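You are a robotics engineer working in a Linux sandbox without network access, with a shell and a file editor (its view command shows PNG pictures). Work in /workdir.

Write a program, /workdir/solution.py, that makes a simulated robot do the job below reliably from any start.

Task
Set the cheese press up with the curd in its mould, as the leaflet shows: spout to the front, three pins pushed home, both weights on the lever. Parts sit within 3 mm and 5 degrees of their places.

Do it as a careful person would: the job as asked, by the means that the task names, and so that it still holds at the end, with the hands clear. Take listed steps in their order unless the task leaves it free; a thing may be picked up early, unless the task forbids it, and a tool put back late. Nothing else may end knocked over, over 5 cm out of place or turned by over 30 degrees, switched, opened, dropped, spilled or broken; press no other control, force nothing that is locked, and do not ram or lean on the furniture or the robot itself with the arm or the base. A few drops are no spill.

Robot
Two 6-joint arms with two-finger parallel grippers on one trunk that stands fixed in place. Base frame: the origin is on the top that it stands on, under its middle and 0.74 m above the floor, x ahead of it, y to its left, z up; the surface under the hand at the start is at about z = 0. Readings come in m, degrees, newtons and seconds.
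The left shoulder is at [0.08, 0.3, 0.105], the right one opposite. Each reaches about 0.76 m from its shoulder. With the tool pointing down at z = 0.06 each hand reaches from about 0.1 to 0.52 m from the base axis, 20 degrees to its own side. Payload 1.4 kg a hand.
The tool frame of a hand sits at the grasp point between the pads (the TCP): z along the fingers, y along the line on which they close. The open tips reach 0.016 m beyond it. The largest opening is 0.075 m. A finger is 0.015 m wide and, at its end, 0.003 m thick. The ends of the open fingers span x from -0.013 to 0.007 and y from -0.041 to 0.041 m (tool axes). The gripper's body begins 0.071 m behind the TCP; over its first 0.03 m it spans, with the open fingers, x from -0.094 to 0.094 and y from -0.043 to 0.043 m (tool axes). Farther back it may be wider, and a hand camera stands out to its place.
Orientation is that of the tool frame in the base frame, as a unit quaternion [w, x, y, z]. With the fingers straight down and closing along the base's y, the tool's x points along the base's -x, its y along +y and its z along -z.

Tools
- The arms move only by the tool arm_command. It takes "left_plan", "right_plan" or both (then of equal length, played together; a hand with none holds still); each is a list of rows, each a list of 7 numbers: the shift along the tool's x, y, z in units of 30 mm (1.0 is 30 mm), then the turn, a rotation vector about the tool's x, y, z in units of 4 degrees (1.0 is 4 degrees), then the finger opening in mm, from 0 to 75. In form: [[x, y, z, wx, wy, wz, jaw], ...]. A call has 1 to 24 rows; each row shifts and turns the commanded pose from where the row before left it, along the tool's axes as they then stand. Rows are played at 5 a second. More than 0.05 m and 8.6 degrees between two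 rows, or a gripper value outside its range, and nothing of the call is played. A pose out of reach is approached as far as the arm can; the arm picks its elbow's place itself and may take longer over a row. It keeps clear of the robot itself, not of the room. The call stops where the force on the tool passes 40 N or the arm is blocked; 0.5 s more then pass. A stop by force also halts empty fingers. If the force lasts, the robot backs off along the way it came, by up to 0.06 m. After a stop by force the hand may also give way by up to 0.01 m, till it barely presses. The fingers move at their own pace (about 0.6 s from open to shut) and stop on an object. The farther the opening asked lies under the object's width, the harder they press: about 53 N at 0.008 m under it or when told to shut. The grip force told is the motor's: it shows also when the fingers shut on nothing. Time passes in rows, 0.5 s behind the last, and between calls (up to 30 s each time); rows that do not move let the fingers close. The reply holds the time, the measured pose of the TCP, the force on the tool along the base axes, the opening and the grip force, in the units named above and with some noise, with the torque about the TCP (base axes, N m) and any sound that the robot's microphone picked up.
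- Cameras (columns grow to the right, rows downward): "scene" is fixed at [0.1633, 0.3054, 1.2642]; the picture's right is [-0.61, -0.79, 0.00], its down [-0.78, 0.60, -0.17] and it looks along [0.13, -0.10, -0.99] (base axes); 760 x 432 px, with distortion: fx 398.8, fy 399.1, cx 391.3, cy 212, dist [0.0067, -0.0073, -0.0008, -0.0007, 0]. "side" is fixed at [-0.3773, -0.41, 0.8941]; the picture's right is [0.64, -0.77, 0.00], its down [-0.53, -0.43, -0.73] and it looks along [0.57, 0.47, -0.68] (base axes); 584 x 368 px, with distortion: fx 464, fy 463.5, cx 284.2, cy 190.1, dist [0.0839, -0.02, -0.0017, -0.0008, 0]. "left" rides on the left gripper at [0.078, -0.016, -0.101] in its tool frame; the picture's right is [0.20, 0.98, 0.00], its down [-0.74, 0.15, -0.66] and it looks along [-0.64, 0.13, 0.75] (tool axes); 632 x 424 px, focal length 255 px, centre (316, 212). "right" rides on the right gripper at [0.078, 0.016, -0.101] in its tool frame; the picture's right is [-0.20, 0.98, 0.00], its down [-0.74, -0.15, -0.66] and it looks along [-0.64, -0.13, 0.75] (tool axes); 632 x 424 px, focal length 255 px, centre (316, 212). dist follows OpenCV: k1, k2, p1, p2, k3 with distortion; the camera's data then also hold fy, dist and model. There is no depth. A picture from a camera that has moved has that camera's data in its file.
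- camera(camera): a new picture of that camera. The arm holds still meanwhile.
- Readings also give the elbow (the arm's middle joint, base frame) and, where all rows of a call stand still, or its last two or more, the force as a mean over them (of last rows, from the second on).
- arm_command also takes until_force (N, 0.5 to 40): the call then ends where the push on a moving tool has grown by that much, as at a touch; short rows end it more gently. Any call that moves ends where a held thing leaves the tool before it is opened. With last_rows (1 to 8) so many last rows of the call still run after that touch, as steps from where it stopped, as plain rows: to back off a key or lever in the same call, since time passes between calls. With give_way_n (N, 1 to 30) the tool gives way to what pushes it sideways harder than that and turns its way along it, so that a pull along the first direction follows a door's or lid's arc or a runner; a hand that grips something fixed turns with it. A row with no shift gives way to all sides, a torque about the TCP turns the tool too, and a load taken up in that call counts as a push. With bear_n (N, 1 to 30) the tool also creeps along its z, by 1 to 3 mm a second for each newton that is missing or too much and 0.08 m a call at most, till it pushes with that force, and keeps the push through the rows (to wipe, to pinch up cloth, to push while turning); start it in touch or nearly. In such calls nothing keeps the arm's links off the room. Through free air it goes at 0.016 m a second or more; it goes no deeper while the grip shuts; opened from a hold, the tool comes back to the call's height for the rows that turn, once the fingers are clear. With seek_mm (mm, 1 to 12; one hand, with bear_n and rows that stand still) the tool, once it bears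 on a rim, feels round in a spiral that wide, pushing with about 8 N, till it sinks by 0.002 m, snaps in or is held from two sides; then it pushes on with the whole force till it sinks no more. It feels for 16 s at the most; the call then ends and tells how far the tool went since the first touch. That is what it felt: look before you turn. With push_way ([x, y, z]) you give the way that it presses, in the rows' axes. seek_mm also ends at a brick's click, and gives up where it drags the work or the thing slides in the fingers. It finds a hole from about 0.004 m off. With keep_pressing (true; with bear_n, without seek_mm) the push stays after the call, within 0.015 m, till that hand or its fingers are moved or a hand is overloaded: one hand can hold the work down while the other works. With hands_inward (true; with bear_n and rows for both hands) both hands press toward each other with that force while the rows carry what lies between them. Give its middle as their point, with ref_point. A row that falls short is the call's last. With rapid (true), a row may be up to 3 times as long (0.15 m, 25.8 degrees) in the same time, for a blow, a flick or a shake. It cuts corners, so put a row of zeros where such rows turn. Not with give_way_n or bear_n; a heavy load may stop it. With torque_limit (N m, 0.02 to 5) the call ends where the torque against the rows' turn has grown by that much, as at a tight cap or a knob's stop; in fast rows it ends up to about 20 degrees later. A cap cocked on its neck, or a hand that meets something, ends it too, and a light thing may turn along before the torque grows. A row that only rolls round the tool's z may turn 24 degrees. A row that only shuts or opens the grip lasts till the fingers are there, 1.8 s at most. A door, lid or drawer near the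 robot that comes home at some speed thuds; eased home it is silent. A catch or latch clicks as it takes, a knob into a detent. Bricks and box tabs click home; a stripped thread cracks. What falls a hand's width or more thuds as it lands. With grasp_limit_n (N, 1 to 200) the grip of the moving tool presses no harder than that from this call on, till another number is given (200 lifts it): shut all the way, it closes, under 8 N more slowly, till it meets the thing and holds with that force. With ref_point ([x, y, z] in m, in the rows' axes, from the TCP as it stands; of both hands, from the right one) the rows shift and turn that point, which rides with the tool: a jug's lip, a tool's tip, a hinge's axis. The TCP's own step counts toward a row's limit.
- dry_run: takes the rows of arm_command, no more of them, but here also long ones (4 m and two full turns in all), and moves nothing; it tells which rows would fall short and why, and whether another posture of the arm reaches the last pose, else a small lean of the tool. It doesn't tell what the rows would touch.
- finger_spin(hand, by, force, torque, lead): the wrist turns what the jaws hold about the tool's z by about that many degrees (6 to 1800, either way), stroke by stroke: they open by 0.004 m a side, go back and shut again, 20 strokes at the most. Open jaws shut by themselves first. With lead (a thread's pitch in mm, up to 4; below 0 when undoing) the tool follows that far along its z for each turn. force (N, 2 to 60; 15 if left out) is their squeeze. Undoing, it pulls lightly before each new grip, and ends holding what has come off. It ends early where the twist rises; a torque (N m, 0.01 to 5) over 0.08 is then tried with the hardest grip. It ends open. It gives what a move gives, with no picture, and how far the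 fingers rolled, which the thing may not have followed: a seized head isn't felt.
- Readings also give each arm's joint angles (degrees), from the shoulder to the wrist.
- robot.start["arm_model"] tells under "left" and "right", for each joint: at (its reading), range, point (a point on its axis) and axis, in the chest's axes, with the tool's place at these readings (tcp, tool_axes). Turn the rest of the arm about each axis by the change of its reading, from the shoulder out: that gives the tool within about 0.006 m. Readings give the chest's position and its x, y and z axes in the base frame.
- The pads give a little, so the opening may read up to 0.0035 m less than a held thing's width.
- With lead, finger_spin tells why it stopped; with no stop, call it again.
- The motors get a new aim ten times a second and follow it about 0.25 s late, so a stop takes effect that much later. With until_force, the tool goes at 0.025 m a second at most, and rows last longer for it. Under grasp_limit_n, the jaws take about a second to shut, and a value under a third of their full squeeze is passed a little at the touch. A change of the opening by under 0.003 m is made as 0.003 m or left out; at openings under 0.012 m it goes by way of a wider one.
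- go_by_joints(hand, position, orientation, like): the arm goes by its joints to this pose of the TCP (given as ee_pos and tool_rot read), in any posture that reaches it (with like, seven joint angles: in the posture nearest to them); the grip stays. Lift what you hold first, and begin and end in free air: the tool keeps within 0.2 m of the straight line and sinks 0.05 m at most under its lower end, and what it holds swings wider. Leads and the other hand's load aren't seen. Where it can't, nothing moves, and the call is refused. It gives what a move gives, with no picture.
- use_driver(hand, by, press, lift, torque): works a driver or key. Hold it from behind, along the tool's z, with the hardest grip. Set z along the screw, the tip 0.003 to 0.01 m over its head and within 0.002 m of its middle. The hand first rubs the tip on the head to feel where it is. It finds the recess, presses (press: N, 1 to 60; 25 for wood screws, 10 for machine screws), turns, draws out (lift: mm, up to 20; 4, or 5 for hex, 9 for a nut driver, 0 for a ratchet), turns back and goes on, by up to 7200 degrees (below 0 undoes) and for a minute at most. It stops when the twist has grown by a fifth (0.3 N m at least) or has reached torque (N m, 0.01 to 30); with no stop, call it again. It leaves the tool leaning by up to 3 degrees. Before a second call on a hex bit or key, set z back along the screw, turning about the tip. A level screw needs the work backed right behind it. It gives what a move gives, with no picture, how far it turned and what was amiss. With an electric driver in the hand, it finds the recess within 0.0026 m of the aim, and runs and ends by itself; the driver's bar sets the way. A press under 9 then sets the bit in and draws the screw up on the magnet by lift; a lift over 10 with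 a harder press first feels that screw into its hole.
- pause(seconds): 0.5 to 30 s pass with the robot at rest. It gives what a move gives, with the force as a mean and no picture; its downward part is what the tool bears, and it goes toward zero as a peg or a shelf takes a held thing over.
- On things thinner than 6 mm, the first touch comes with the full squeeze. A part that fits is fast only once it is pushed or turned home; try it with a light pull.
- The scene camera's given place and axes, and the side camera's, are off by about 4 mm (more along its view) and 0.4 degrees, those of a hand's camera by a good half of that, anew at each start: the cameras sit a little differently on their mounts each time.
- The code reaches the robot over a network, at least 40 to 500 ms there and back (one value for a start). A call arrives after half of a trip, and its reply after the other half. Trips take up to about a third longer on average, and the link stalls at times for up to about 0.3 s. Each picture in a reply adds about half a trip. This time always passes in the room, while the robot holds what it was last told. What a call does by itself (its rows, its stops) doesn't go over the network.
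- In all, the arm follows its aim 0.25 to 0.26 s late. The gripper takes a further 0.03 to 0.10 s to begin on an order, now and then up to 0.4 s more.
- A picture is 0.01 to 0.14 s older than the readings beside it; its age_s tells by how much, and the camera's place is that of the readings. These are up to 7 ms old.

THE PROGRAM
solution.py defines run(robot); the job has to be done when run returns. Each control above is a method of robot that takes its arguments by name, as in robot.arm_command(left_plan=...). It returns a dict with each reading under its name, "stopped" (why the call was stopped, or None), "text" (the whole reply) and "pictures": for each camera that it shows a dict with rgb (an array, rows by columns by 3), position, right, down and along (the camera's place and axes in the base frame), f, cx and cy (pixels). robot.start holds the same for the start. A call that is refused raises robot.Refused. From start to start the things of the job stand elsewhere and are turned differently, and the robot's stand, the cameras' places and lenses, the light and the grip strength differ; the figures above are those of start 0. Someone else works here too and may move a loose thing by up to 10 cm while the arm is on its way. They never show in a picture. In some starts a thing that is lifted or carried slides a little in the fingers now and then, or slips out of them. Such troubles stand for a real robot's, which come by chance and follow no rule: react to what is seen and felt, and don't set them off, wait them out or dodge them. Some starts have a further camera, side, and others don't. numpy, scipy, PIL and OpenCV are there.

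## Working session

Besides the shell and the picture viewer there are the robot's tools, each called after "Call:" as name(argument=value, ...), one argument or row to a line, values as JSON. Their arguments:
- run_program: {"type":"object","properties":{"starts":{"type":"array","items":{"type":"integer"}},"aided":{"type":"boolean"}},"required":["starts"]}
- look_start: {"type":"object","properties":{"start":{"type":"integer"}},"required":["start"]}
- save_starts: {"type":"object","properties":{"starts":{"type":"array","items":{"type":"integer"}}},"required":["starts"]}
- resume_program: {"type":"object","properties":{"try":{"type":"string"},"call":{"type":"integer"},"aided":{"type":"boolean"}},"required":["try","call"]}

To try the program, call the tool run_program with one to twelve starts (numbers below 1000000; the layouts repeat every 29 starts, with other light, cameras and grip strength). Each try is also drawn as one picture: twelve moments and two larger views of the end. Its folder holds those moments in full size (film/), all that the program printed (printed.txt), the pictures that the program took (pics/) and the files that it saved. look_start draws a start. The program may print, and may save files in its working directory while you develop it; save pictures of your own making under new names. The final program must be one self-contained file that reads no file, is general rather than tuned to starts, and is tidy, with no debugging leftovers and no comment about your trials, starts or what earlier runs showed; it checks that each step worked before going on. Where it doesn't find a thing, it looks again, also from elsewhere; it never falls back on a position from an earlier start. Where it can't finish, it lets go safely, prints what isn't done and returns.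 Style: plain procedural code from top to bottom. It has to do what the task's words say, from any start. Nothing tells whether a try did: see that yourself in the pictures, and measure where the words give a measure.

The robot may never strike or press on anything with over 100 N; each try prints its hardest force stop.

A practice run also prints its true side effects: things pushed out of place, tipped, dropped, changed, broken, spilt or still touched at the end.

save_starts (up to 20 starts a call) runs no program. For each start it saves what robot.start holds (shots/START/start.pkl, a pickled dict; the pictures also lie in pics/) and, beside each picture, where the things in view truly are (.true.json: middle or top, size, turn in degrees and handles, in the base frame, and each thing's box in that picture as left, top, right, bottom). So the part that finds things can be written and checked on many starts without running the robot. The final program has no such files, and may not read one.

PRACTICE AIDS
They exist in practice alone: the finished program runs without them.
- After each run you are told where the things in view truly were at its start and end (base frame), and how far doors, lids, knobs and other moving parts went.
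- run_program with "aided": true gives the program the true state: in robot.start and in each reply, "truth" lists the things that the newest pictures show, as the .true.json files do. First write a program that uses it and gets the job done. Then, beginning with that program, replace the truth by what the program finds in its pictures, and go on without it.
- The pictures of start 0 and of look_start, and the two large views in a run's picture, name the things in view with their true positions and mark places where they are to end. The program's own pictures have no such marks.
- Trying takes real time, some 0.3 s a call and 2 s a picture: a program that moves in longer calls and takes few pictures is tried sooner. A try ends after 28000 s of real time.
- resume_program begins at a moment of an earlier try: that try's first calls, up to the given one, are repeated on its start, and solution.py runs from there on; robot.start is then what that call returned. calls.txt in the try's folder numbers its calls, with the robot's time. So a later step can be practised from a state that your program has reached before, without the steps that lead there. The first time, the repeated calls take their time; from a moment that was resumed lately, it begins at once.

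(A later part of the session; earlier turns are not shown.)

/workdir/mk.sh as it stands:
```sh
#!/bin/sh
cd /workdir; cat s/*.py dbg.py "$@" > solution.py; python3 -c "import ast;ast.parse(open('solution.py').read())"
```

```bash
cd /workdir; cat s/i_grips.py s/j_hands.py
```

```text
# ---------------------------------------------------------------- choosing grips

def opening(width):
    return np.minimum(np.maximum(width + 14, 18), 75)


def hand_balls(arm, G, jaw):
    """The balls of the hand alone, with the tool at G."""
    q = np.array([0.0, 0, 90, 60, 90, 0])
    P, r = arm_balls(arm, q, jaw)
    keep = np.r_[:len(r) - LINKS, len(r) - 4:len(r)]
    return place(G @ inv(true_frames(arm, q)[6]), P[keep]), r[keep]


def own_grips(arm, sort):
    """Which of a sort's grips keep the hand off the thing itself."""
    K = KINDS[sort]
    fits = np.zeros(len(K['grips']), bool)
    for width in np.unique(K['widths']):
        same = K['widths'] == width
        d = distances(*hand_balls(arm, K['grips'][same], opening(width)), K['shape']['blocks'])
        fits[same] = (d[:, FINGERS:].min(1) > 4 * MM) & ((d[:, :FINGERS].min(1) > 2 * MM) | (width < 5))
    return np.flatnonzero(fits)


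def seat_of(job, step):
    """Where the step's part belongs, by the latest look at what it sits on."""
    return (job['parts'][step['onto']] if step['onto'] else job['press'])['T'] @ step['seat']


def along(job, step, mm):
    """The part's pose so far before its seat."""
    base = (job['parts'][step['onto']] if step['onto'] else job['press'])['T']
    lift = 2.5 * (step['kind'] == 'lever')
    return base @ pose((np.multiply.outer(mm, step['way']) + lift * UP) * MM) @ step['seat']


def nearest_turn(job, step, P):
    turns = KINDS[step['kind']]['turns']
    return turns[np.argmax(np.einsum('ij,nij->n', P[:3, :3], (seat_of(job, step) @ turns)[:, :3, :3]))]


def off_way(job, step, P):
    """How far (mm) a part at P is before its seat, and how far its farthest point is off the way there."""
    K, seat = KINDS[step['kind']], along(job, step, 0) @ nearest_turn(job, step, P)
    way = unit(along(job, step, 1)[:3, 3] - seat[:3, 3])
    points = K['balls'][:, :3] * (UP if len(K['turns']) > 2 else 1)
    errors = (place(P, points) - place(seat, points)) / MM
    return (P[:3, 3] - seat[:3, 3]) @ way / MM, np.linalg.norm(errors - np.outer(errors @ way, way), axis=1).max()


def on_its_way(job, step, P):
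    """Whether a part at P is already in its seat or in the way to it."""
    depth, aside = off_way(job, step, P)
    return -8 < depth < step['entries'][0] + 3 and aside < 16


def hover(step):
    return step['entries'][0] + (14 if step['kind'] == 'lever' else 7)


def placing_ease(job, arm, thing, step, G, widths):
    """For each turn of the part at its seat and each grip, the ease of setting it there."""
    path = along(job, step, np.linspace(step['stop'], hover(step), 4))
    nest = [job['parts'][step['onto']]] if step['kind'] in ('curd', 'follower') else []
    T = path @ (KINDS[step['kind']]['turns'][:, None] @ G)[:, :, None]
    return ease(arm, T, opening(widths), obstacles(job, [thing] + nest))


def approach(thing, T, airborne=False):
    """Tool poses from the grip T back to where the fingers are clear of the thing: upward, or in the air backward."""
    if airborne:
        return T[..., None, :, :] @ pose(np.outer((0, 0.025, 0.055), -UP))
    return pose(np.outer((0, 0.025, 0.055), UP)) @ T[..., None, :, :]


def grip_table(job, thing, step):
    """For each arm: the grips it can use, their ease at the seat, and their best turn and ease where the thing lies."""
    K, table = KINDS[step['kind']], {}
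    for hand, arm in job['arms'].items():
        g = own_grips(arm, step['kind'])
        there = placing_ease(job, arm, thing, step, K['grips'][g], K['widths'][g]).max(0)
        G = K['turns'][:, None] @ K['grips'][g]
        here = ease(arm, approach(thing, thing['T'] @ G), opening(K['widths'][g]), obstacles(job, [thing]))
        table[hand] = {'G': G, 'width': K['widths'][g], 'cost': K['costs'][g], 'there': there, 'here': here.max(0), 'turn': here.argmax(0)}
    return table


def good_grips(options, most=24):
    """The grips that serve best at the seat, in each of the thing's turns."""
    worth = options['there'] - 0.5 * options['cost']
    best = [g for g in np.argsort(-worth)[:max(most // len(options['G']), 3) * 3:1] if options['there'][g] > 0.15]
    turns = len(options['G'])
    return options['G'][:, best].reshape(-1, 4, 4), np.tile(options['width'][best], turns), np.tile(worth[best], turns)


def free_spots(job, arm, thing, G, width):
    """Poses on the bare table for a thing that is held by G, and the ease of laying it there."""
    K, rng = KINDS[thing['kind']], np.random.default_rng(2)
    X = pose(rng.uniform((0.14, -0.42, 0), (0.52, 0.42, 0), (2500, 3)) + job['press']['T'][:3, 3] * (0, 1, 0)) @ rz(rng.uniform(0, 360, 2500)) @ K['rest']
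    blocks = obstacles(job, [thing])
    X = X[distances(place(X, K['balls'][:, :3]), K['balls'][:, 3], blocks).min(1) > 22 * MM][:500]
    return X, ease(arm, approach(thing, X @ G), opening(width), blocks)


def table_stop(job, arm, thing, G, width, table):
    """A free spot where a thing held by G can be laid down and taken up again for its seat."""
    X, first = free_spots(job, arm, thing, G, width)
    best, blocks = {'worth': -1}, obstacles(job, [thing])
    for i in np.argsort(0.3 * np.linalg.norm(X[:, :3, 3] - thing['T'][:3, 3], axis=1) - first)[:60]:
        for hand, options in table.items():
            G2, widths, worth = good_grips(options)
            if len(G2) and first[i] > best['worth']:
                second = np.minimum(ease(job['arms'][hand], approach(thing, X[i] @ G2), opening(widths), blocks), worth)
                best = max(best, {'worth': min(first[i], second.max()), 'T': X[i], 'taker': None}, key=lambda b: b['worth'])
        if best['worth'] > 0.7:
            break
    return best


def air_stop(job, arm, thing, G, width, table):
    """A pose in the air where the other hand can take a thing held by G for its seat."""
    taker, rng = other(job, arm), np.random.default_rng(3)
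    G2, widths, worth = good_grips(table[taker['hand']])
    X = pose(rng.uniform((0.2, -0.15, 0.12), (0.5, 0.15, 0.34), (1500, 3))) @ rz(rng.uniform(0, 360, 1500)) @ ry(rng.uniform(-50, 50, 1500))
    K, blocks = KINDS[thing['kind']], obstacles(job, [thing])
    X = X[distances(place(X, K['balls'][:, :3]), K['balls'][:, 3], blocks).min(1) >= 35 * MM]
    first = ease(arm, approach(thing, X @ G, True), opening(width), blocks)
    X, first = X[first > 0.5], first[first > 0.5]
    P, r = hand_balls(arm, G, opening(width))
    best = {'worth': -1}
    for g in np.argsort(-worth) if len(X) else ():
        P2, r2 = hand_balls(taker, G2[g], opening(widths[g]))
        between = (np.linalg.norm(P[:, None] - P2, axis=2) - r[:, None] - r2).min()
        bound = min(worth[g], (between - 30 * MM) / (30 * MM))
        if bound <= max(best['worth'], 0):
            continue
        second = np.minimum(ease(taker, approach(thing, X @ G2[g], True), opening(widths[g]), blocks), first)
        for i in np.argsort(-second)[:8]:
            if min(second[i], bound) > max(best['worth'], 0):
                (A, a), (B, b) = (arm_balls(who, joints_for(who, X[i] @ grip), 40) for who, grip in ((arm, G), (taker, G2[g])))
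                between = (np.linalg.norm(A[:, None] - B, axis=2) - a[:, None] - b).min()
                found = {'worth': min(second[i], bound, (between - 30 * MM) / (30 * MM)), 'T': X[i], 'taker': taker, 'G': G2[g], 'width': widths[g]}
                best = max(best, found, key=lambda b: b['worth'])
    return best


def best_stop(job, arm, thing, G, width, table):
    """Where a thing that is held by G should change its grip."""
    stop = table_stop(job, arm, thing, G, width, table)
    if stop['worth'] < 0.35 and thing['kind'] in ('beam', 'lever'):
        stop = max(stop, air_stop(job, arm, thing, G, width, table), key=lambda s: s['worth'])
    return stop


def choose_grip(job, thing, step):
    """The arm and grip to take a thing with: for its seat if that is easy enough, else for a stop on the way."""
    table, choices = grip_table(job, thing, step), []
    for hand, o in table.items():
        for g in np.flatnonzero(o['here'] > 0):
            choices.append({'arm': job['arms'][hand], 'G': o['G'][o['turn'][g], g], 'width': o['width'][g], 'lift': o['here'][g] - 0.5 * o['cost'][g],
                            'direct': min(o['here'][g], o['there'][g]), 'worth': min(o['here'][g], o['there'][g]) * 0.8 + 0.1 * (o['here'][g] + o['there'][g]) - 0.5 * o['cost'][g]})
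    if not choices:
        raise Setback('no grip on the ' + thing['kind'])
    direct = max(choices, key=lambda c: c['worth'] + 9 * (c['direct'] > 0.3) + 9 * (c['direct'] > 0))
    if direct['direct'] > 0.3:
        return direct
    best, order = dict(direct, worth=direct['direct'] + 0.15 * (direct['direct'] > 0)), sorted(choices, key=lambda c: -c['lift'])
    for choice in order[:2] + order[2:120:9]:
        if choice['lift'] > best['worth']:
            stop = best_stop(job, choice['arm'], thing, choice['G'], choice['width'], table)
            best = max(best, dict(choice, worth=min(stop['worth'], choice['lift']), stop=stop), key=lambda c: c['worth'])
        if best['worth'] > 0.55:
            break
    return best if best['worth'] > 0 else order[0]


# ---------------------------------------------------------------- taking, passing on and letting go

PARK = np.array([-110.0, -10, 100, 60, 90, 0])


def park(job, arm):
    if np.abs(arm['q'] - PARK).max() > 5:
        travel(job, arm, PARK)


def in_tool_axes(arm, basis):
    return np.kron(np.eye(2), tool(arm)[:3, :3]) @ basis


def look_in_hand(job, arm, views, wide=False):
    """Measures how the held thing sits in the fingers. It is taken to sit as before unless the pictures show that it slid."""
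    thing, T = arm['holds'], tool(arm)
    if arm['gap'] < arm['shut'] - 4 or arm['gap'] < 0.4:
        raise Setback('the %s has slipped out of the fingers' % thing['kind'])
    fit, P = measure(job, thing, views, in_tool_axes(arm, loose((1.2, 0.6, 1.2), (0.7, 0.7, 0.7))), (7, 4, 3), T[:3, 3], T @ arm['anchor'])
    if len(views) > 1:
        arm['anchor'] = inv(T) @ P
    if wide or fit['share'] < 0.75:
        slid, Q = measure(job, thing, views, in_tool_axes(arm, loose((5, 1, 5), (2.5, 7, 2.5))), (30, 12, 5, 3), T[:3, 3])
        if slid['count'] > 1.15 * fit['count'] + 6:
            fit, P, arm['anchor'] = slid, Q, inv(T) @ Q
    log('in hand', fit['share'], fit['count'], arm['gap'], offset(inv(T) @ P @ inv(arm['grip']), np.eye(4)) * SHOW, verr(thing, P))
    for view in views: snap(job, view, [(thing, P)])
    if fit['share'] < 0.4 and fit['visible'] > 45:
        raise Setback('the %s is not in the fingers as it was taken' % thing['kind'])
    arm['grip'] = inv(T) @ P


def withdraw(job, arm):
    """Draws the open fingers off what they held: straight if that is easy, else by whatever small move gains most room."""
    for _ in range(3):
        T, rng = tool(arm), np.random.default_rng(4)
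        ways = unit(np.vstack([UP, -T[:3, 2], UP - T[:3, 2], rng.normal(size=(300, 3))]))
        turns = np.radians(7) * rng.normal(size=ways.shape) * (np.arange(len(ways)) > 60)[:, None]
        paths = np.array([[nudged(T, share * np.r_[0.035 * way, turn]) for share in (0.1, 0.3, 0.6, 1)] for way, turn in zip(ways, turns)])
        q = joints_for(arm, paths)
        room = clearance(arm, np.nan_to_num(q), arm['gap'], obstacles(job) + arm_blocks(other(job, arm)))
        worth = (np.minimum(room, 22 * MM) + 4 * np.minimum(room - 6 * MM, 0)).sum(1) + 6 * MM * (np.arange(len(ways)) < 3)
        able = np.flatnonzero(joint_room(q).min(1) > min(joint_room(arm['q'][None])[0] - 0.5, 1))
        if not len(able):
            return
        best = able[np.argmax(worth[able])]
        log('withdraw', best, room[best] * 1e3)
        glide(job, arm, paths[best, -1], 0.008)
        if room[best, -1] > 18 * MM:
            return


def let_go(job, arm):
    thing = arm['holds']
    thing['T'] = pose_of(job, thing)
    set_jaw(job, arm, arm['gap'] + 3)
    set_jaw(job, arm, opening(arm['width']))
    arm['holds'] = None
    if other(job, arm)['holds'] is not thing:
        thing['state'] = 'loose'
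    withdraw(job, arm)


def take(job, arm, thing, G, width, view, airborne=False):
    """From the start of its approach, closes the hand on a thing."""
    basis = loose(2, 1.5) if airborne else loose((2, 2, 1.5), (0.3, 0.3, 1.5))
    path = approach(thing, thing['T'] @ G, airborne)
    glide(job, arm, path[2])
    near = nudged(path[0], offset(path[1], path[0]) * 0.2)
    if glide(job, arm, near, until_force=9)['stopped']:
        glide(job, arm, path[2])
        raise Setback('the fingers met something on the way to the ' + thing['kind'])
    fit, T = measure(job, thing, [view, hand_view(job, arm)], basis, (7, 4, 3))
    log('near', fit['share'], fit['count'], offset(T, thing['T']) * SHOW, verr(thing, T))
    if fit['share'] < 0.5:
        glide(job, arm, path[2])
        raise Setback('the %s is no longer where it was seen' % thing['kind'])
    thing['T'] = T
    home_in(job, arm, T @ G, 0.8 * MM, 3)
    grip = inv(tool(arm)) @ T
    reply = set_jaw(job, arm, 0, grasp_limit_n=KINDS[thing['kind']]['squeeze'])
    if KINDS[thing['kind']]['squeeze'] < 10:
        reply = note(job, job['robot'].pause(seconds=1.5))
    log('shut', arm['gap'], reply[arm['hand'] + '_finger_force'], offset(tool(arm), T @ G) * SHOW)
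    if not width - 4.5 - 8 * (thing['kind'] == 'curd') < arm['gap'] < width + 3.5 or arm['gap'] < 0.4:
        set_jaw(job, arm, opening(width))
        withdraw(job, arm)
        raise Setback('the fingers did not close on the %s as meant' % thing['kind'])
    centred = inv(G)
    centred[[0, 2], 3] += place(grip @ G, np.zeros(3))[[0, 2]]
    arm.update(holds=thing, grip=centred, anchor=centred, width=width, shut=arm['gap'])
    thing['state'] = 'held'


def fetch(job, thing, step):
    """Picks a loose thing up; gives the arm that holds it."""
    for _ in range(4):
        choice = choose_grip(job, thing, step)
        arm, G, planned = choice['arm'], choice['G'], thing['T']
        log('grip', thing['kind'], arm['hand'], choice['worth'], 'stop' in choice, np.degrees(np.arccos(-G[2, 2])), G[:3, 3] * 1e3)
        park(job, other(job, arm))
        arm['jaw'] = opening(choice['width'])
        travel(job, arm, joints_for(arm, approach(thing, planned @ G)[2]))
        view = hand_view(job, arm)
        relocate(job, thing, view)
        distance, angle = apart(thing['T'], planned)
        if distance < 12 * MM and angle < 7:
            break
    else:
        raise Setback('the %s keeps moving' % thing['kind'])
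    take(job, arm, thing, G, choice['width'], view)
    if not on_its_way(job, step, thing['T']):
        glide(job, arm, at(0, 0, 45) @ tool(arm))
    look_in_hand(job, arm, [hand_view(job, arm)], True)
    return arm


def lay_down(job, arm, T):
    """Sets the held thing down on the table at T."""
    travel(job, arm, joints_for(arm, at(0, 0, 35) @ T @ inv(arm['grip'])))
    look_in_hand(job, arm, [hand_view(job, arm)])
    home_in(job, arm, at(0, 0, 5) @ T @ inv(arm['grip']), 1 * MM, 2)
    glide(job, arm, at(0, 0, -1) @ T @ inv(arm['grip']), 0.002, until_force=5)
    thing = arm['holds']
    let_go(job, arm)
    thing['T'] = T


def put_aside(job, arm):
    X, worth = free_spots(job, arm, arm['holds'], inv(arm['grip']), arm['width'])
    if not len(X) or worth.max() <= 0:
        raise Setback('there is no room to lay the %s down' % arm['holds']['kind'])
    lay_down(job, arm, X[np.argmax(worth - 0.3 * np.linalg.norm(X[:, :3, 3] - tool(arm)[:3, 3], axis=1))])


def hand_over(job, arm, stop):
    """The other hand takes the held thing in the air; gives that arm."""
    thing, taker = arm['holds'], stop['taker']
    park(job, taker)
    travel(job, arm, joints_for(arm, stop['T'] @ inv(arm['grip'])))
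    look_in_hand(job, arm, [hand_view(job, arm)])
    thing['T'] = pose_of(job, thing)
    taker['jaw'] = opening(stop['width']) + 8
    travel(job, taker, joints_for(taker, approach(thing, thing['T'] @ stop['G'], True)[2]))
    view = hand_view(job, taker)
    fit, thing['T'] = measure(job, thing, [view], loose(4, 1.5), (16, 7, 4, 3))
    if fit['share'] < 0.5:
        raise Setback('the %s hand does not see the %s that it is to take over' % (taker['hand'], thing['kind']))
    arm['grip'] = inv(tool(arm)) @ thing['T']
    take(job, taker, thing, stop['G'], stop['width'], view, True)
    let_go(job, arm)
    park(job, arm)
    look_in_hand(job, taker, [hand_view(job, taker)], True)
    return taker


def seat_turn(job, arm, step):
    """The ease with which the arm can set the part it holds, and the part's best turn for that."""
    there = placing_ease(job, arm, arm['holds'], step, inv(arm['grip'])[None], arm['width'])[:, 0]
    return there.max(), KINDS[step['kind']]['turns'][np.argmax(there)]


def bring(job, thing, step):
    """Gets a thing into a hand that can set it in its seat; gives that arm."""
    arm = next((arm for arm in job['arms'].values() if arm['holds'] is thing), None)
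    for _ in range(4):
        arm = arm or fetch(job, thing, step)
        there = seat_turn(job, arm, step)[0]
        if there > 0.2 or on_its_way(job, step, pose_of(job, thing)):
            return arm
        stop = best_stop(job, arm, thing, inv(arm['grip']), arm['width'], grip_table(job, thing, step))
        log('stop', there, stop['worth'], stop.get('taker') is not None)
        if there > 0 and there + 0.15 > stop['worth']:
            return arm
        if stop['worth'] <= 0:
            break
        arm = hand_over(job, arm, stop) if stop['taker'] else lay_down(job, arm, stop['T'])
    raise Setback('no arm can bring the %s to its seat' % thing['kind'])
```

```bash
cd /workdir; cat s/k_seat.py s/m_run.py dbg.py lg.sh res.sh
```

```text
# ---------------------------------------------------------------- setting a part in its seat

MEETS = {'lever': (0, PIVOT_Y, PIVOT_Z), 'pin': (25, 0, 0), 'beam': (0, 0, 12), 'tray': (-30, 0, 9)}


def look_at_base(job, step, arms, lasting):
    """A picture from each hand measures its arm against the press and against the part that is to be met; gives the views."""
    looks = [(arm, hand_view(job, arm)) for arm in arms]
    views = [view for arm, view in looks if sight(job, arm, view, lasting=lasting and arm is arms[0]) or arm is arms[0] or step['onto']]
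    if step['onto']:
        base = job['parts'][step['onto']]
        fit, T = measure(job, base, views, *play_of(base))
        log('onto', fit['share'], fit['count'], offset(T, base['T']) * SHOW, verr(base, T))
        for view in views: snap(job, view, [(base, T)])
        if fit['share'] > 0.5:
            base['T'] = T
        for arm, view in looks * (len(arms) > 1):
            sight_part(job, arm, view, base)
    return views


def look_at_seat(job, arm, step, pushing=False):
    """Measures the seat and the part in the hand. Where the other hand watches, its picture counts too."""
    look_in_hand(job, arm, look_at_base(job, step, [arm] + [other(job, arm)] * job['watched'], not pushing))


def play_of(part):
    """How a seated part can still move, as arguments of measure."""
    if part['kind'] == 'lever':
        return loose(1.5, (1, 0.7, 0.7)), (7, 4, 3), place(part['T'], MM * np.array([0, PIVOT_Y, PIVOT_Z]))
    return loose((1, 1, 0.3), (0.1, 0.1, 0.5)), (7, 4, 3)


def seat_errors(job, arm, step):
    return off_way(job, step, pose_of(job, arm['holds']))


def tool_goal(job, arm, step, mm):
    return along(job, step, mm) @ arm['turn'] @ inv(arm['grip'])


def aim_at(job, arm, step, mm, step_length=0.004, aside=(0, 0, 0)):
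    """Moves the aim to where a free part would stand so far before its seat."""
    goal = joints_for(arm, at(*aside) @ tool_goal(job, arm, step, mm)) + arm['slack']
    if np.isnan(goal).any():
        raise Setback('the seat of the %s is out of reach' % step['name'])
    return play(job, arm, paced(arm['hand'], np.array([arm['aim'], goal]), step_length))


def line_up(job, arm, step, mm, within, tries=4):
    """Corrects and looks until the part is seen to stand in line with its seat. Play in the joints shows only in pictures."""
    for _ in range(tries):
        if seat_errors(job, arm, step)[1] > 16:
            raise Setback('the %s has shifted in the fingers' % step['name'])
        home_in(job, arm, tool_goal(job, arm, step, mm), 0.4 * MM, 3)
        look_at_seat(job, arm, step)
        depth, aside = seat_errors(job, arm, step)
        log('line up', depth, aside, offset(tool(arm), tool_goal(job, arm, step, depth)) * SHOW)
        if aside < within:
            break
    arm['slack'] = arm['aim'] - joints_for(arm, tool_goal(job, arm, step, depth))


def feed(job, arm, step, end, lead, aside=(0, 0, 0)):
    """Moves the part on its way until it is so many millimetres before the seat, or the aim has the given lead on it."""
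    depth = mark = seat_errors(job, arm, step)[0]
    for _ in range(24):
        mark = max(mark - 10, end) if mark > end else mark - max(depth - end, 1)
        mark = max(mark, depth - max(lead, 10 * (mark >= end)) - 1)
        stopped = aim_at(job, arm, step, mark, aside=aside)['stopped']
        depth, off = seat_errors(job, arm, step)
        log('feed', mark, depth, off, offset(tool(arm), tool_goal(job, arm, step, depth)) * SHOW, arm['force'], stopped)
        if depth < end + 0.8 or stopped or depth - mark > lead or np.linalg.norm(arm['force']) > 28 or (off > 5 and gentle(arm)):
            break
    return depth


def enter(job, arm, step, entry):
    """Gets the part through an opening on its way."""
    inside = max(entry - 7, step['stop'] - 1)
    for attempt in range(5):
        line_up(job, arm, step, entry + 2.5, (1.3 if step['kind'] == 'tray' else 0.7) * 0.85 ** attempt)
        feed(job, arm, step, inside, step['lead'])
        look_at_seat(job, arm, step, True)
        depth, aside = seat_errors(job, arm, step)
        log('entered', depth, aside)
        if depth < (entry + inside) / 2 and (aside < 4 or not gentle(arm)):
            return
        aim_at(job, arm, step, entry + 4)
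    raise Setback('the %s does not go in' % step['name'])


def push_home(job, arm, step):
    """Presses a pin in ever harder until it is seen to be home."""
    for lead in (9, 16, 24, 32):
        feed(job, arm, step, -3, lead)
        look_at_seat(job, arm, step, True)
        depth = seat_errors(job, arm, step)[0]
        log('pushed', lead, depth, job['sound'])
        if depth < 1 or np.linalg.norm(arm['force']) > 28:
            return


def watch(job, arm, step):
    """Takes the other hand to where it sees the held part meet its seat."""
    thing = arm['holds']
    ahead = arm_blocks(dict(arm, q=joints_for(arm, tool_goal(job, arm, step, step['stop']))))
    spot = place(pose_of(job, thing), MM * np.array(MEETS.get(step['kind'], (0, 0, 0))))
    job['watched'] = view_from(job, other(job, arm), [thing, job['parts'].get(step['onto'], job['press'])], spot, ahead)


def insert(job, arm, step):
    """Moves the held part from before its seat into it."""
    look_at_seat(job, arm, step)
    watch(job, arm, step)
    look_at_seat(job, arm, step)
    entries = [entry for entry in step['entries'] if entry - 7 < seat_errors(job, arm, step)[0]]
    for entry in entries:
        if entry != entries[0]:
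            feed(job, arm, step, entry + 4, step['lead'])
        enter(job, arm, step, entry)
    if step['kind'] == 'pin':
        push_home(job, arm, step)
    elif step['kind'] == 'lever':
        feed(job, arm, step, 2, step['lead'])
        line_up(job, arm, step, 0, 1.5, 2)
        aim_at(job, arm, step, 0, aside=(0, 0, -3))
        return
    elif step['kind'] == 'weight':
        askew = place(inv(job['press']['T']), seat_of(job, step)[:3, 3])[0] / MM
        feed(job, arm, step, step['stop'], step['lead'], (-askew, 0, 0))
        return
    else:
        if not entries:
            line_up(job, arm, step, seat_errors(job, arm, step)[0] + 1.5, 1.5, 2)
        feed(job, arm, step, step['stop'] - (step['stop'] == 0), step['lead'])
    aim_at(job, arm, step, seat_errors(job, arm, step)[0])


def set_part(job, arm, step):
    thing, P = arm['holds'], pose_of(job, arm['holds'])
    job['watched'], arm['slack'] = False, arm['aim'] - arm['q']
    if on_its_way(job, step, P):
        arm['turn'] = nearest_turn(job, step, P)
    else:
        arm['turn'] = seat_turn(job, arm, step)[1]
        park(job, other(job, arm))
        travel(job, arm, joints_for(arm, tool_goal(job, arm, step, hover(step))))
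    insert(job, arm, step)
    look_at_seat(job, arm, step, True)
    log('release', *seat_errors(job, arm, step))
    let_go(job, arm)
    return [arm] + [other(job, arm)] * job['watched']


def misfit(job, step, P):
    """By how many millimetres and degrees a part at P is out of its seat."""
    K, seat = KINDS[step['kind']], seat_of(job, step) @ nearest_turn(job, step, P)
    middle = K['balls'][:, :3].mean(0)
    angle = apart(P, seat)[1] if len(K['turns']) < 3 else np.degrees(np.arccos(min(P[:3, 2] @ seat[:3, 2], 1)))
    return np.linalg.norm(place(P, middle) - place(seat, middle)) / MM, angle


def yellowness(view, mould, radii, height):
    """How yellow the picture is on some rings of the mould, as far as they show."""
    X = place(mould['T'], MM * np.vstack([circle(48) * r + height * UP for r in radii]))
    uv = pixels(view, place(inv(view['T']), X[~hidden(view['T'][:3, 3], X, shifted(KINDS['mould']['shape'], mould['T'])['solids'] + view['arms'])]))
    u, v = uv[((uv >= 0) & (uv < view['size'])).all(1)].astype(int).T
    return np.median(view['lab'][v, u, 2] / (view['lab'][v, u, 0] + 16)) if len(u) > 8 else np.nan


def curd_has_sunk(view, mould):
    """Whether the curd's colour shows down in the mould, and no longer at its mouth."""
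    outside, mouth, inside = (yellowness(view, mould, *rings) for rings in (((33.5,), 66), ((29,), 72), ((6, 14, 22), 58)))
    log('sunk', outside, mouth, inside)
    return inside - outside > 0.07 and mouth < (inside + outside) / 2


def find_in_seat(job, step, thing, arms):
    """The pose at which these hands see a part in its seat or on the way to it, or None."""
    views, found = look_at_base(job, step, arms, True), []
    if step['kind'] == 'curd' and any(curd_has_sunk(view, job['parts']['mould']) for view in views):
        return seat_of(job, step)
    for depth in np.arange(0, step['entries'][0] + 4, 7):
        start = pose(step['way'] * depth * MM) @ seat_of(job, step)
        fit, T = measure(job, thing, views, loose(2.5, 2 + 4 * (depth > 0)), (12, 5, 3), place(start, KINDS[step['kind']]['balls'][:, :3].mean(0)), start)
        found.append((fit['share'] * (fit['count'] >= 12 and on_its_way(job, step, T)), T))
        if found[0][0] > 0.8:
            break
    share, T = max(found, key=lambda f: f[0])
    log('seated', step['name'], share, *misfit(job, step, T), verr(thing, T))
    for view in views: snap(job, view, [(thing, T)])
    return T if share > 0.55 else None


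# ---------------------------------------------------------------- the job

THINGS = ('press', 'leaflet', 'tray', 'beam', 'lever', 'follower', 'weight', 'weight', 'pin', 'pin', 'pin', 'mould', 'curd', 'plunger', 'plunger stand', 'curd stand')


def new_job(robot):
    things = [{'kind': sort, 'T': None, 'state': 'fixed' if sort in ('press', 'leaflet') else 'loose'} for sort in THINGS]
    job = {'robot': robot, 'arms': {hand: new_arm(robot.start, hand) for hand in SIDE}, 'things': things, 'press': things[0], 'parts': {}, 'ghosts': [],
           'cameras': [name for name in ('scene', 'side') if name in robot.start['pictures']],
           'fixtures': block(-70, 30, -50, 50, 0, 900, 50)['blocks'] + block(790, 900, -2000, 2000, 0, 2000)['blocks']}
    note(job, robot.start)
    return job


def get_bearings(job):
    """Finds the press, moves the arms out of the cameras' way, finds the parts and calibrates the arms."""
    start = job['robot'].start['pictures']
    for name in job['cameras']:
        for thing in job['things'][:2]:
            if thing['T'] is None:
                thing['T'] = search(job, thing, fixed_view(job, start[name]))
    unknown = block(-2000, 2000, -2000, 2000, 0, 70)['blocks']
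    job['fixtures'] += unknown
    for hand, arm in job['arms'].items():
        view = placed(job, arm, make_view(start[hand]))
        seat_camera(arm, view)
        if job['press']['T'] is not None:
            sight(job, arm, placed(job, arm, view), 0.7)
        park(job, arm)
    job['fixtures'].pop()
    survey(job)
    if job['press']['T'] is None:
        raise Setback('the press is nowhere to be seen')
    for arm in job['arms'].values():
        calibrate(job, arm)
        park(job, arm)


def next_part(job, step):
    """The thing to use for a step: one that is in a hand or on its way already, else the one that is easiest to take."""
    things = [thing for thing in job['things'] if thing['kind'] == step['kind'] and thing['state'] != 'set']
    for thing in things:
        if thing['state'] == 'held' or (thing['T'] is not None and on_its_way(job, step, thing['T'])):
            return thing
    survey(job)
    if all(thing['T'] is None for thing in things):
        clear_view(job)
        survey(job)
    if all(thing['T'] is None for thing in things):
        job['ghosts'].clear()
        look_around(job, things[0])
    things = [thing for thing in things if thing['T'] is not None]
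    return things[0] if len(things) == 1 else max(things, key=lambda thing: grip_worth(job, thing, step))


def grip_worth(job, thing, step):
    try:
        choice = choose_grip(job, thing, step)
    except Setback:
        return -9
    return choice['worth'] - 0.3 * ('stop' in choice)


def clear_view(job):
    for arm in job['arms'].values():
        if not arm['holds']:
            park(job, arm)


def check_hands(job):
    """Finds out whether the hands still hold their things. Gives the thing that has been lost, if any."""
    note(job, job['robot'].pause(seconds=1.5))
    lost = None
    for arm in job['arms'].values():
        if arm['holds']:
            try:
                look_in_hand(job, arm, [hand_view(job, arm)], True)
            except Setback:
                if arm['gap'] < 0.5 * arm['shut'] + 1.5:
                    lost, arm['holds'] = arm['holds'], None
                    lost.update(T=None, state='loose', near=tool(arm)[:3, 3])
                    set_jaw(job, arm, 20)
                    withdraw(job, arm)
    return lost


def look_at_place(job, step, thing):
    """Looks from a good side at a part's seat; gives the pose at which the part is there, or None."""
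    thing['T'] = seat_of(job, step)
    spot = place(thing['T'], MM * np.array(MEETS.get(step['kind'], (0, 0, 0))))
    for arm in sorted(job['arms'].values(), key=lambda arm: -SIDE[arm['hand']] * spot[1]):
        park(job, other(job, arm))
        if view_from(job, arm, [thing, job['parts'].get(step['onto'], job['press'])], spot):
            return find_in_seat(job, step, thing, [arm])


def settle(job, step, thing, T, allowance):
    """Notes where a part was seen after it left the hand, and tells whether it is in its seat."""
    thing['T'] = T
    if T is None or not np.all(np.array(misfit(job, step, T)) < np.array([2.5, 4]) * allowance):
        return False
    thing['state'] = 'set'
    job['parts'][step['name']] = thing
    if step['kind'] != 'lever':
        seat = seat_of(job, step) @ nearest_turn(job, step, T)
        thing['T'] = seat @ rz(np.degrees(rotvec(inv(seat) @ T)[2]) * (step['kind'] == 'tray'))
    return True


def do_step(job, step):
    """Does one step of the leaflet, and after a setback tries again from what it then finds."""
    for attempt in range(7):
        allowance = 1 + 0.15 * attempt
        try:
            lost = check_hands(job) if attempt else None
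            if lost and np.linalg.norm(lost['near'] - seat_of(job, step)[:3, 3]) < 0.2 and settle(job, step, lost, look_at_place(job, step, lost), allowance):
                return
            thing = next_part(job, step)
            arms = set_part(job, bring(job, thing, step), step)
            if settle(job, step, thing, find_in_seat(job, step, thing, arms), allowance) or settle(job, step, thing, look_at_place(job, step, thing), allowance):
                return
            raise Setback('the %s is not in its seat' % step['name'])
        except Setback as setback:
            print('%s, try %d: %s' % (step['name'], attempt + 1, setback))
            log('SETBACK', setback)
    raise Setback('the %s could not be set' % step['name'])


def clear_hands(job):
    """Lays down what the hands still hold and takes them away from the press."""
    for arm in job['arms'].values():
        try:
            check_hands(job)
            if arm['holds']:
                put_aside(job, arm)
            park(job, arm)
        except Setback as setback:
            print('While clearing the hands: %s' % setback)


def run(robot):
    job = new_job(Spy(robot))
    try:
        get_bearings(job)
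        for step in LEAFLET:
            log('=====', step['name']); keep(job, step)
            do_step(job, step)
    except Setback as setback:
        print('Stopped: %s.' % setback)
    clear_hands(job)
    left = [step['name'] for step in LEAFLET if step['name'] not in job['parts']]
    print('Not done: %s.' % ', '.join(left) if left else 'The cheese press is set up.')
import pickle
np.set_printoptions(precision=2,suppress=True,linewidth=200)
SHOW=np.array([1e3,1e3,1e3,57.3,57.3,57.3])
LOG=open('log.txt','w') if 'dev' not in globals().get('MODE','') else None
def log(*a):
    s=' '.join(('%.2f'%x if isinstance(x,float) else '['+' '.join('%.1f'%y for y in x.ravel())+']' if isinstance(x,np.ndarray) else str(x)) for x in a)
    print(s,file=LOG,flush=True)
SNAPS=[]
def snap(job,view,items):
    SNAPS.append(1); d={k:v for k,v in view.items() if k!='lab'}
    d['rgb']=(cv2.cvtColor(view['lab'],cv2.COLOR_Lab2RGB)*255).astype(np.uint8) if 'rgb' not in view else view['rgb']
    pickle.dump((d,[(t['kind'],T) for t,T in items],[(t['kind'],pose_of(job,t)) for t in job['things'] if t['T'] is not None and not any(t is u for u,_ in items)]),open('snap%03d.pkl'%len(SNAPS),'wb')); log('   snap',len(SNAPS))
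_make_view=make_view
def make_view(p): return dict(_make_view(p),rgb=p['rgb'])
_route=route
def route(job,arm,goal,m):
    p=_route(job,arm,goal,m)
    if LOG: pickle.dump((CALLS[0],strip(job),arm['hand'],goal,p),open('route.pkl','ab'))
    return p
TRUTH={}
CALLS=[0]; CMD={}; STEP=['']
class Spy:
    def __init__(s,r):
        s.r=r; s.Refused=r.Refused; s.start=r.start
        for h in SIDE: CMD[h]=read_pose(r.start,h)
    def __getattr__(s,n):
        def f(**k):
            CALLS[0]+=1
            out=getattr(s.r,n)(**k)
            if out.get('truth') and n=='camera': TRUTH['now']=out['truth']
            if n=='arm_command':
                for h in SIDE:
                    if h+'_plan' in k:
                        for r in k[h+'_plan']: CMD[h]=CMD[h]@pose(np.array(r[:3])*0.03,Rotation.from_rotvec(np.radians(np.array(r[3:6])*4)).as_matrix())
                        P=read_pose(out,h); d,a=apart(P,CMD[h])
                        pickle.dump((CALLS[0],STEP[0],h,len(k[h+'_plan']),solve_joints(h,CMD[h]),solve_joints(h,P),out[h+'_contact_force'],out[h+'_ft_torque'],out['stopped']),open('k.pkl','ab'))
                        odd=[l for l in out['text'].split('\n') if ':' not in l[:22]]
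                        if out['stopped'] or a>9 or 'short' in out['text'] or 'reach' in out['text']: log('ODD call',CALLS[0],h,d*1e3,a,solve_joints(h,P),' '.join(odd)[:260])
                        if out['stopped']: CMD[h]=P
            return out
        return f
def strip(job): return {k:v for k,v in job.items() if k not in('robot','arms')}|{'arms':{h:dict(a,lens={k:v for k,v in a['lens'].items() if k not in('lab','rgb','maps')}) for h,a in job['arms'].items()}}
def keep(job,step):
    STEP[0]=step['name']; log('call',CALLS[0]); pickle.dump((strip(job),CALLS[0],dict(CMD)),open('job_%s.pkl'%step['name'].replace(' ','_'),'wb'))
MID={'tray':(-13,0,9),'mould':(0,0,39),'curd':(0,0,29),'follower':(0,0,17),'beam':(0,0,12),'pin':(0,0,0),'plunger':(0,0,37),'lever':(0,0,27.5),'weight':(0,0,8.5)}
def verr(thing,T):
    k=thing['kind']; p=place(T,np.array(MID[k])*MM); c=[t for t in TRUTH.get('now',[]) if t['name'].split()[-1]==k]
    if not c: return ''
    t=min(c,key=lambda t:np.linalg.norm(p-t['centre'])); a=(np.degrees(np.arctan2(T[1,0],T[0,0]))-t['yaw']-90+90)%180-90
    return 'E['+' '.join('%.1f'%x for x in (p-t['centre'])*1e3)+(' y%.1f]'%a if len(KINDS[k]['turns'])<3 else ']')
#!/bin/sh
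# lg.sh run [from-step] : compact log
cat /workdir/runs/$1*/log.txt | sed -n "/===== ${2:-}/,\$p" | tr '\n' '|' | sed 's/|   snap / #/g' | tr '|' '\n'
#!/bin/sh
# res.sh run step_name [last_step]: builds a solution that resumes at that step; prints the call to resume from
cd /workdir; cat > /tmp/res.py <<F
def run(robot):
    job,CALLS[0],cmd=pickle.load(open('/workdir/runs/$1/job_$2.pkl','rb')); job['robot']=Spy(robot); CMD.update(cmd)
    names=[s['name'].replace(' ','_') for s in LEAFLET]
    try:
        for step in LEAFLET[names.index('$2'):names.index('${3:-second_weight}')+1]:
            log('=====', step['name']); keep(job, step); do_step(job, step)
    except Setback as e: print('Stopped',e)
    clear_hands(job)
F
./mk.sh /tmp/res.py; python3 -c "import pickle;print('resume call',pickle.load(open('/workdir/runs/$1/job_$2.pkl','rb'))[1])"
```

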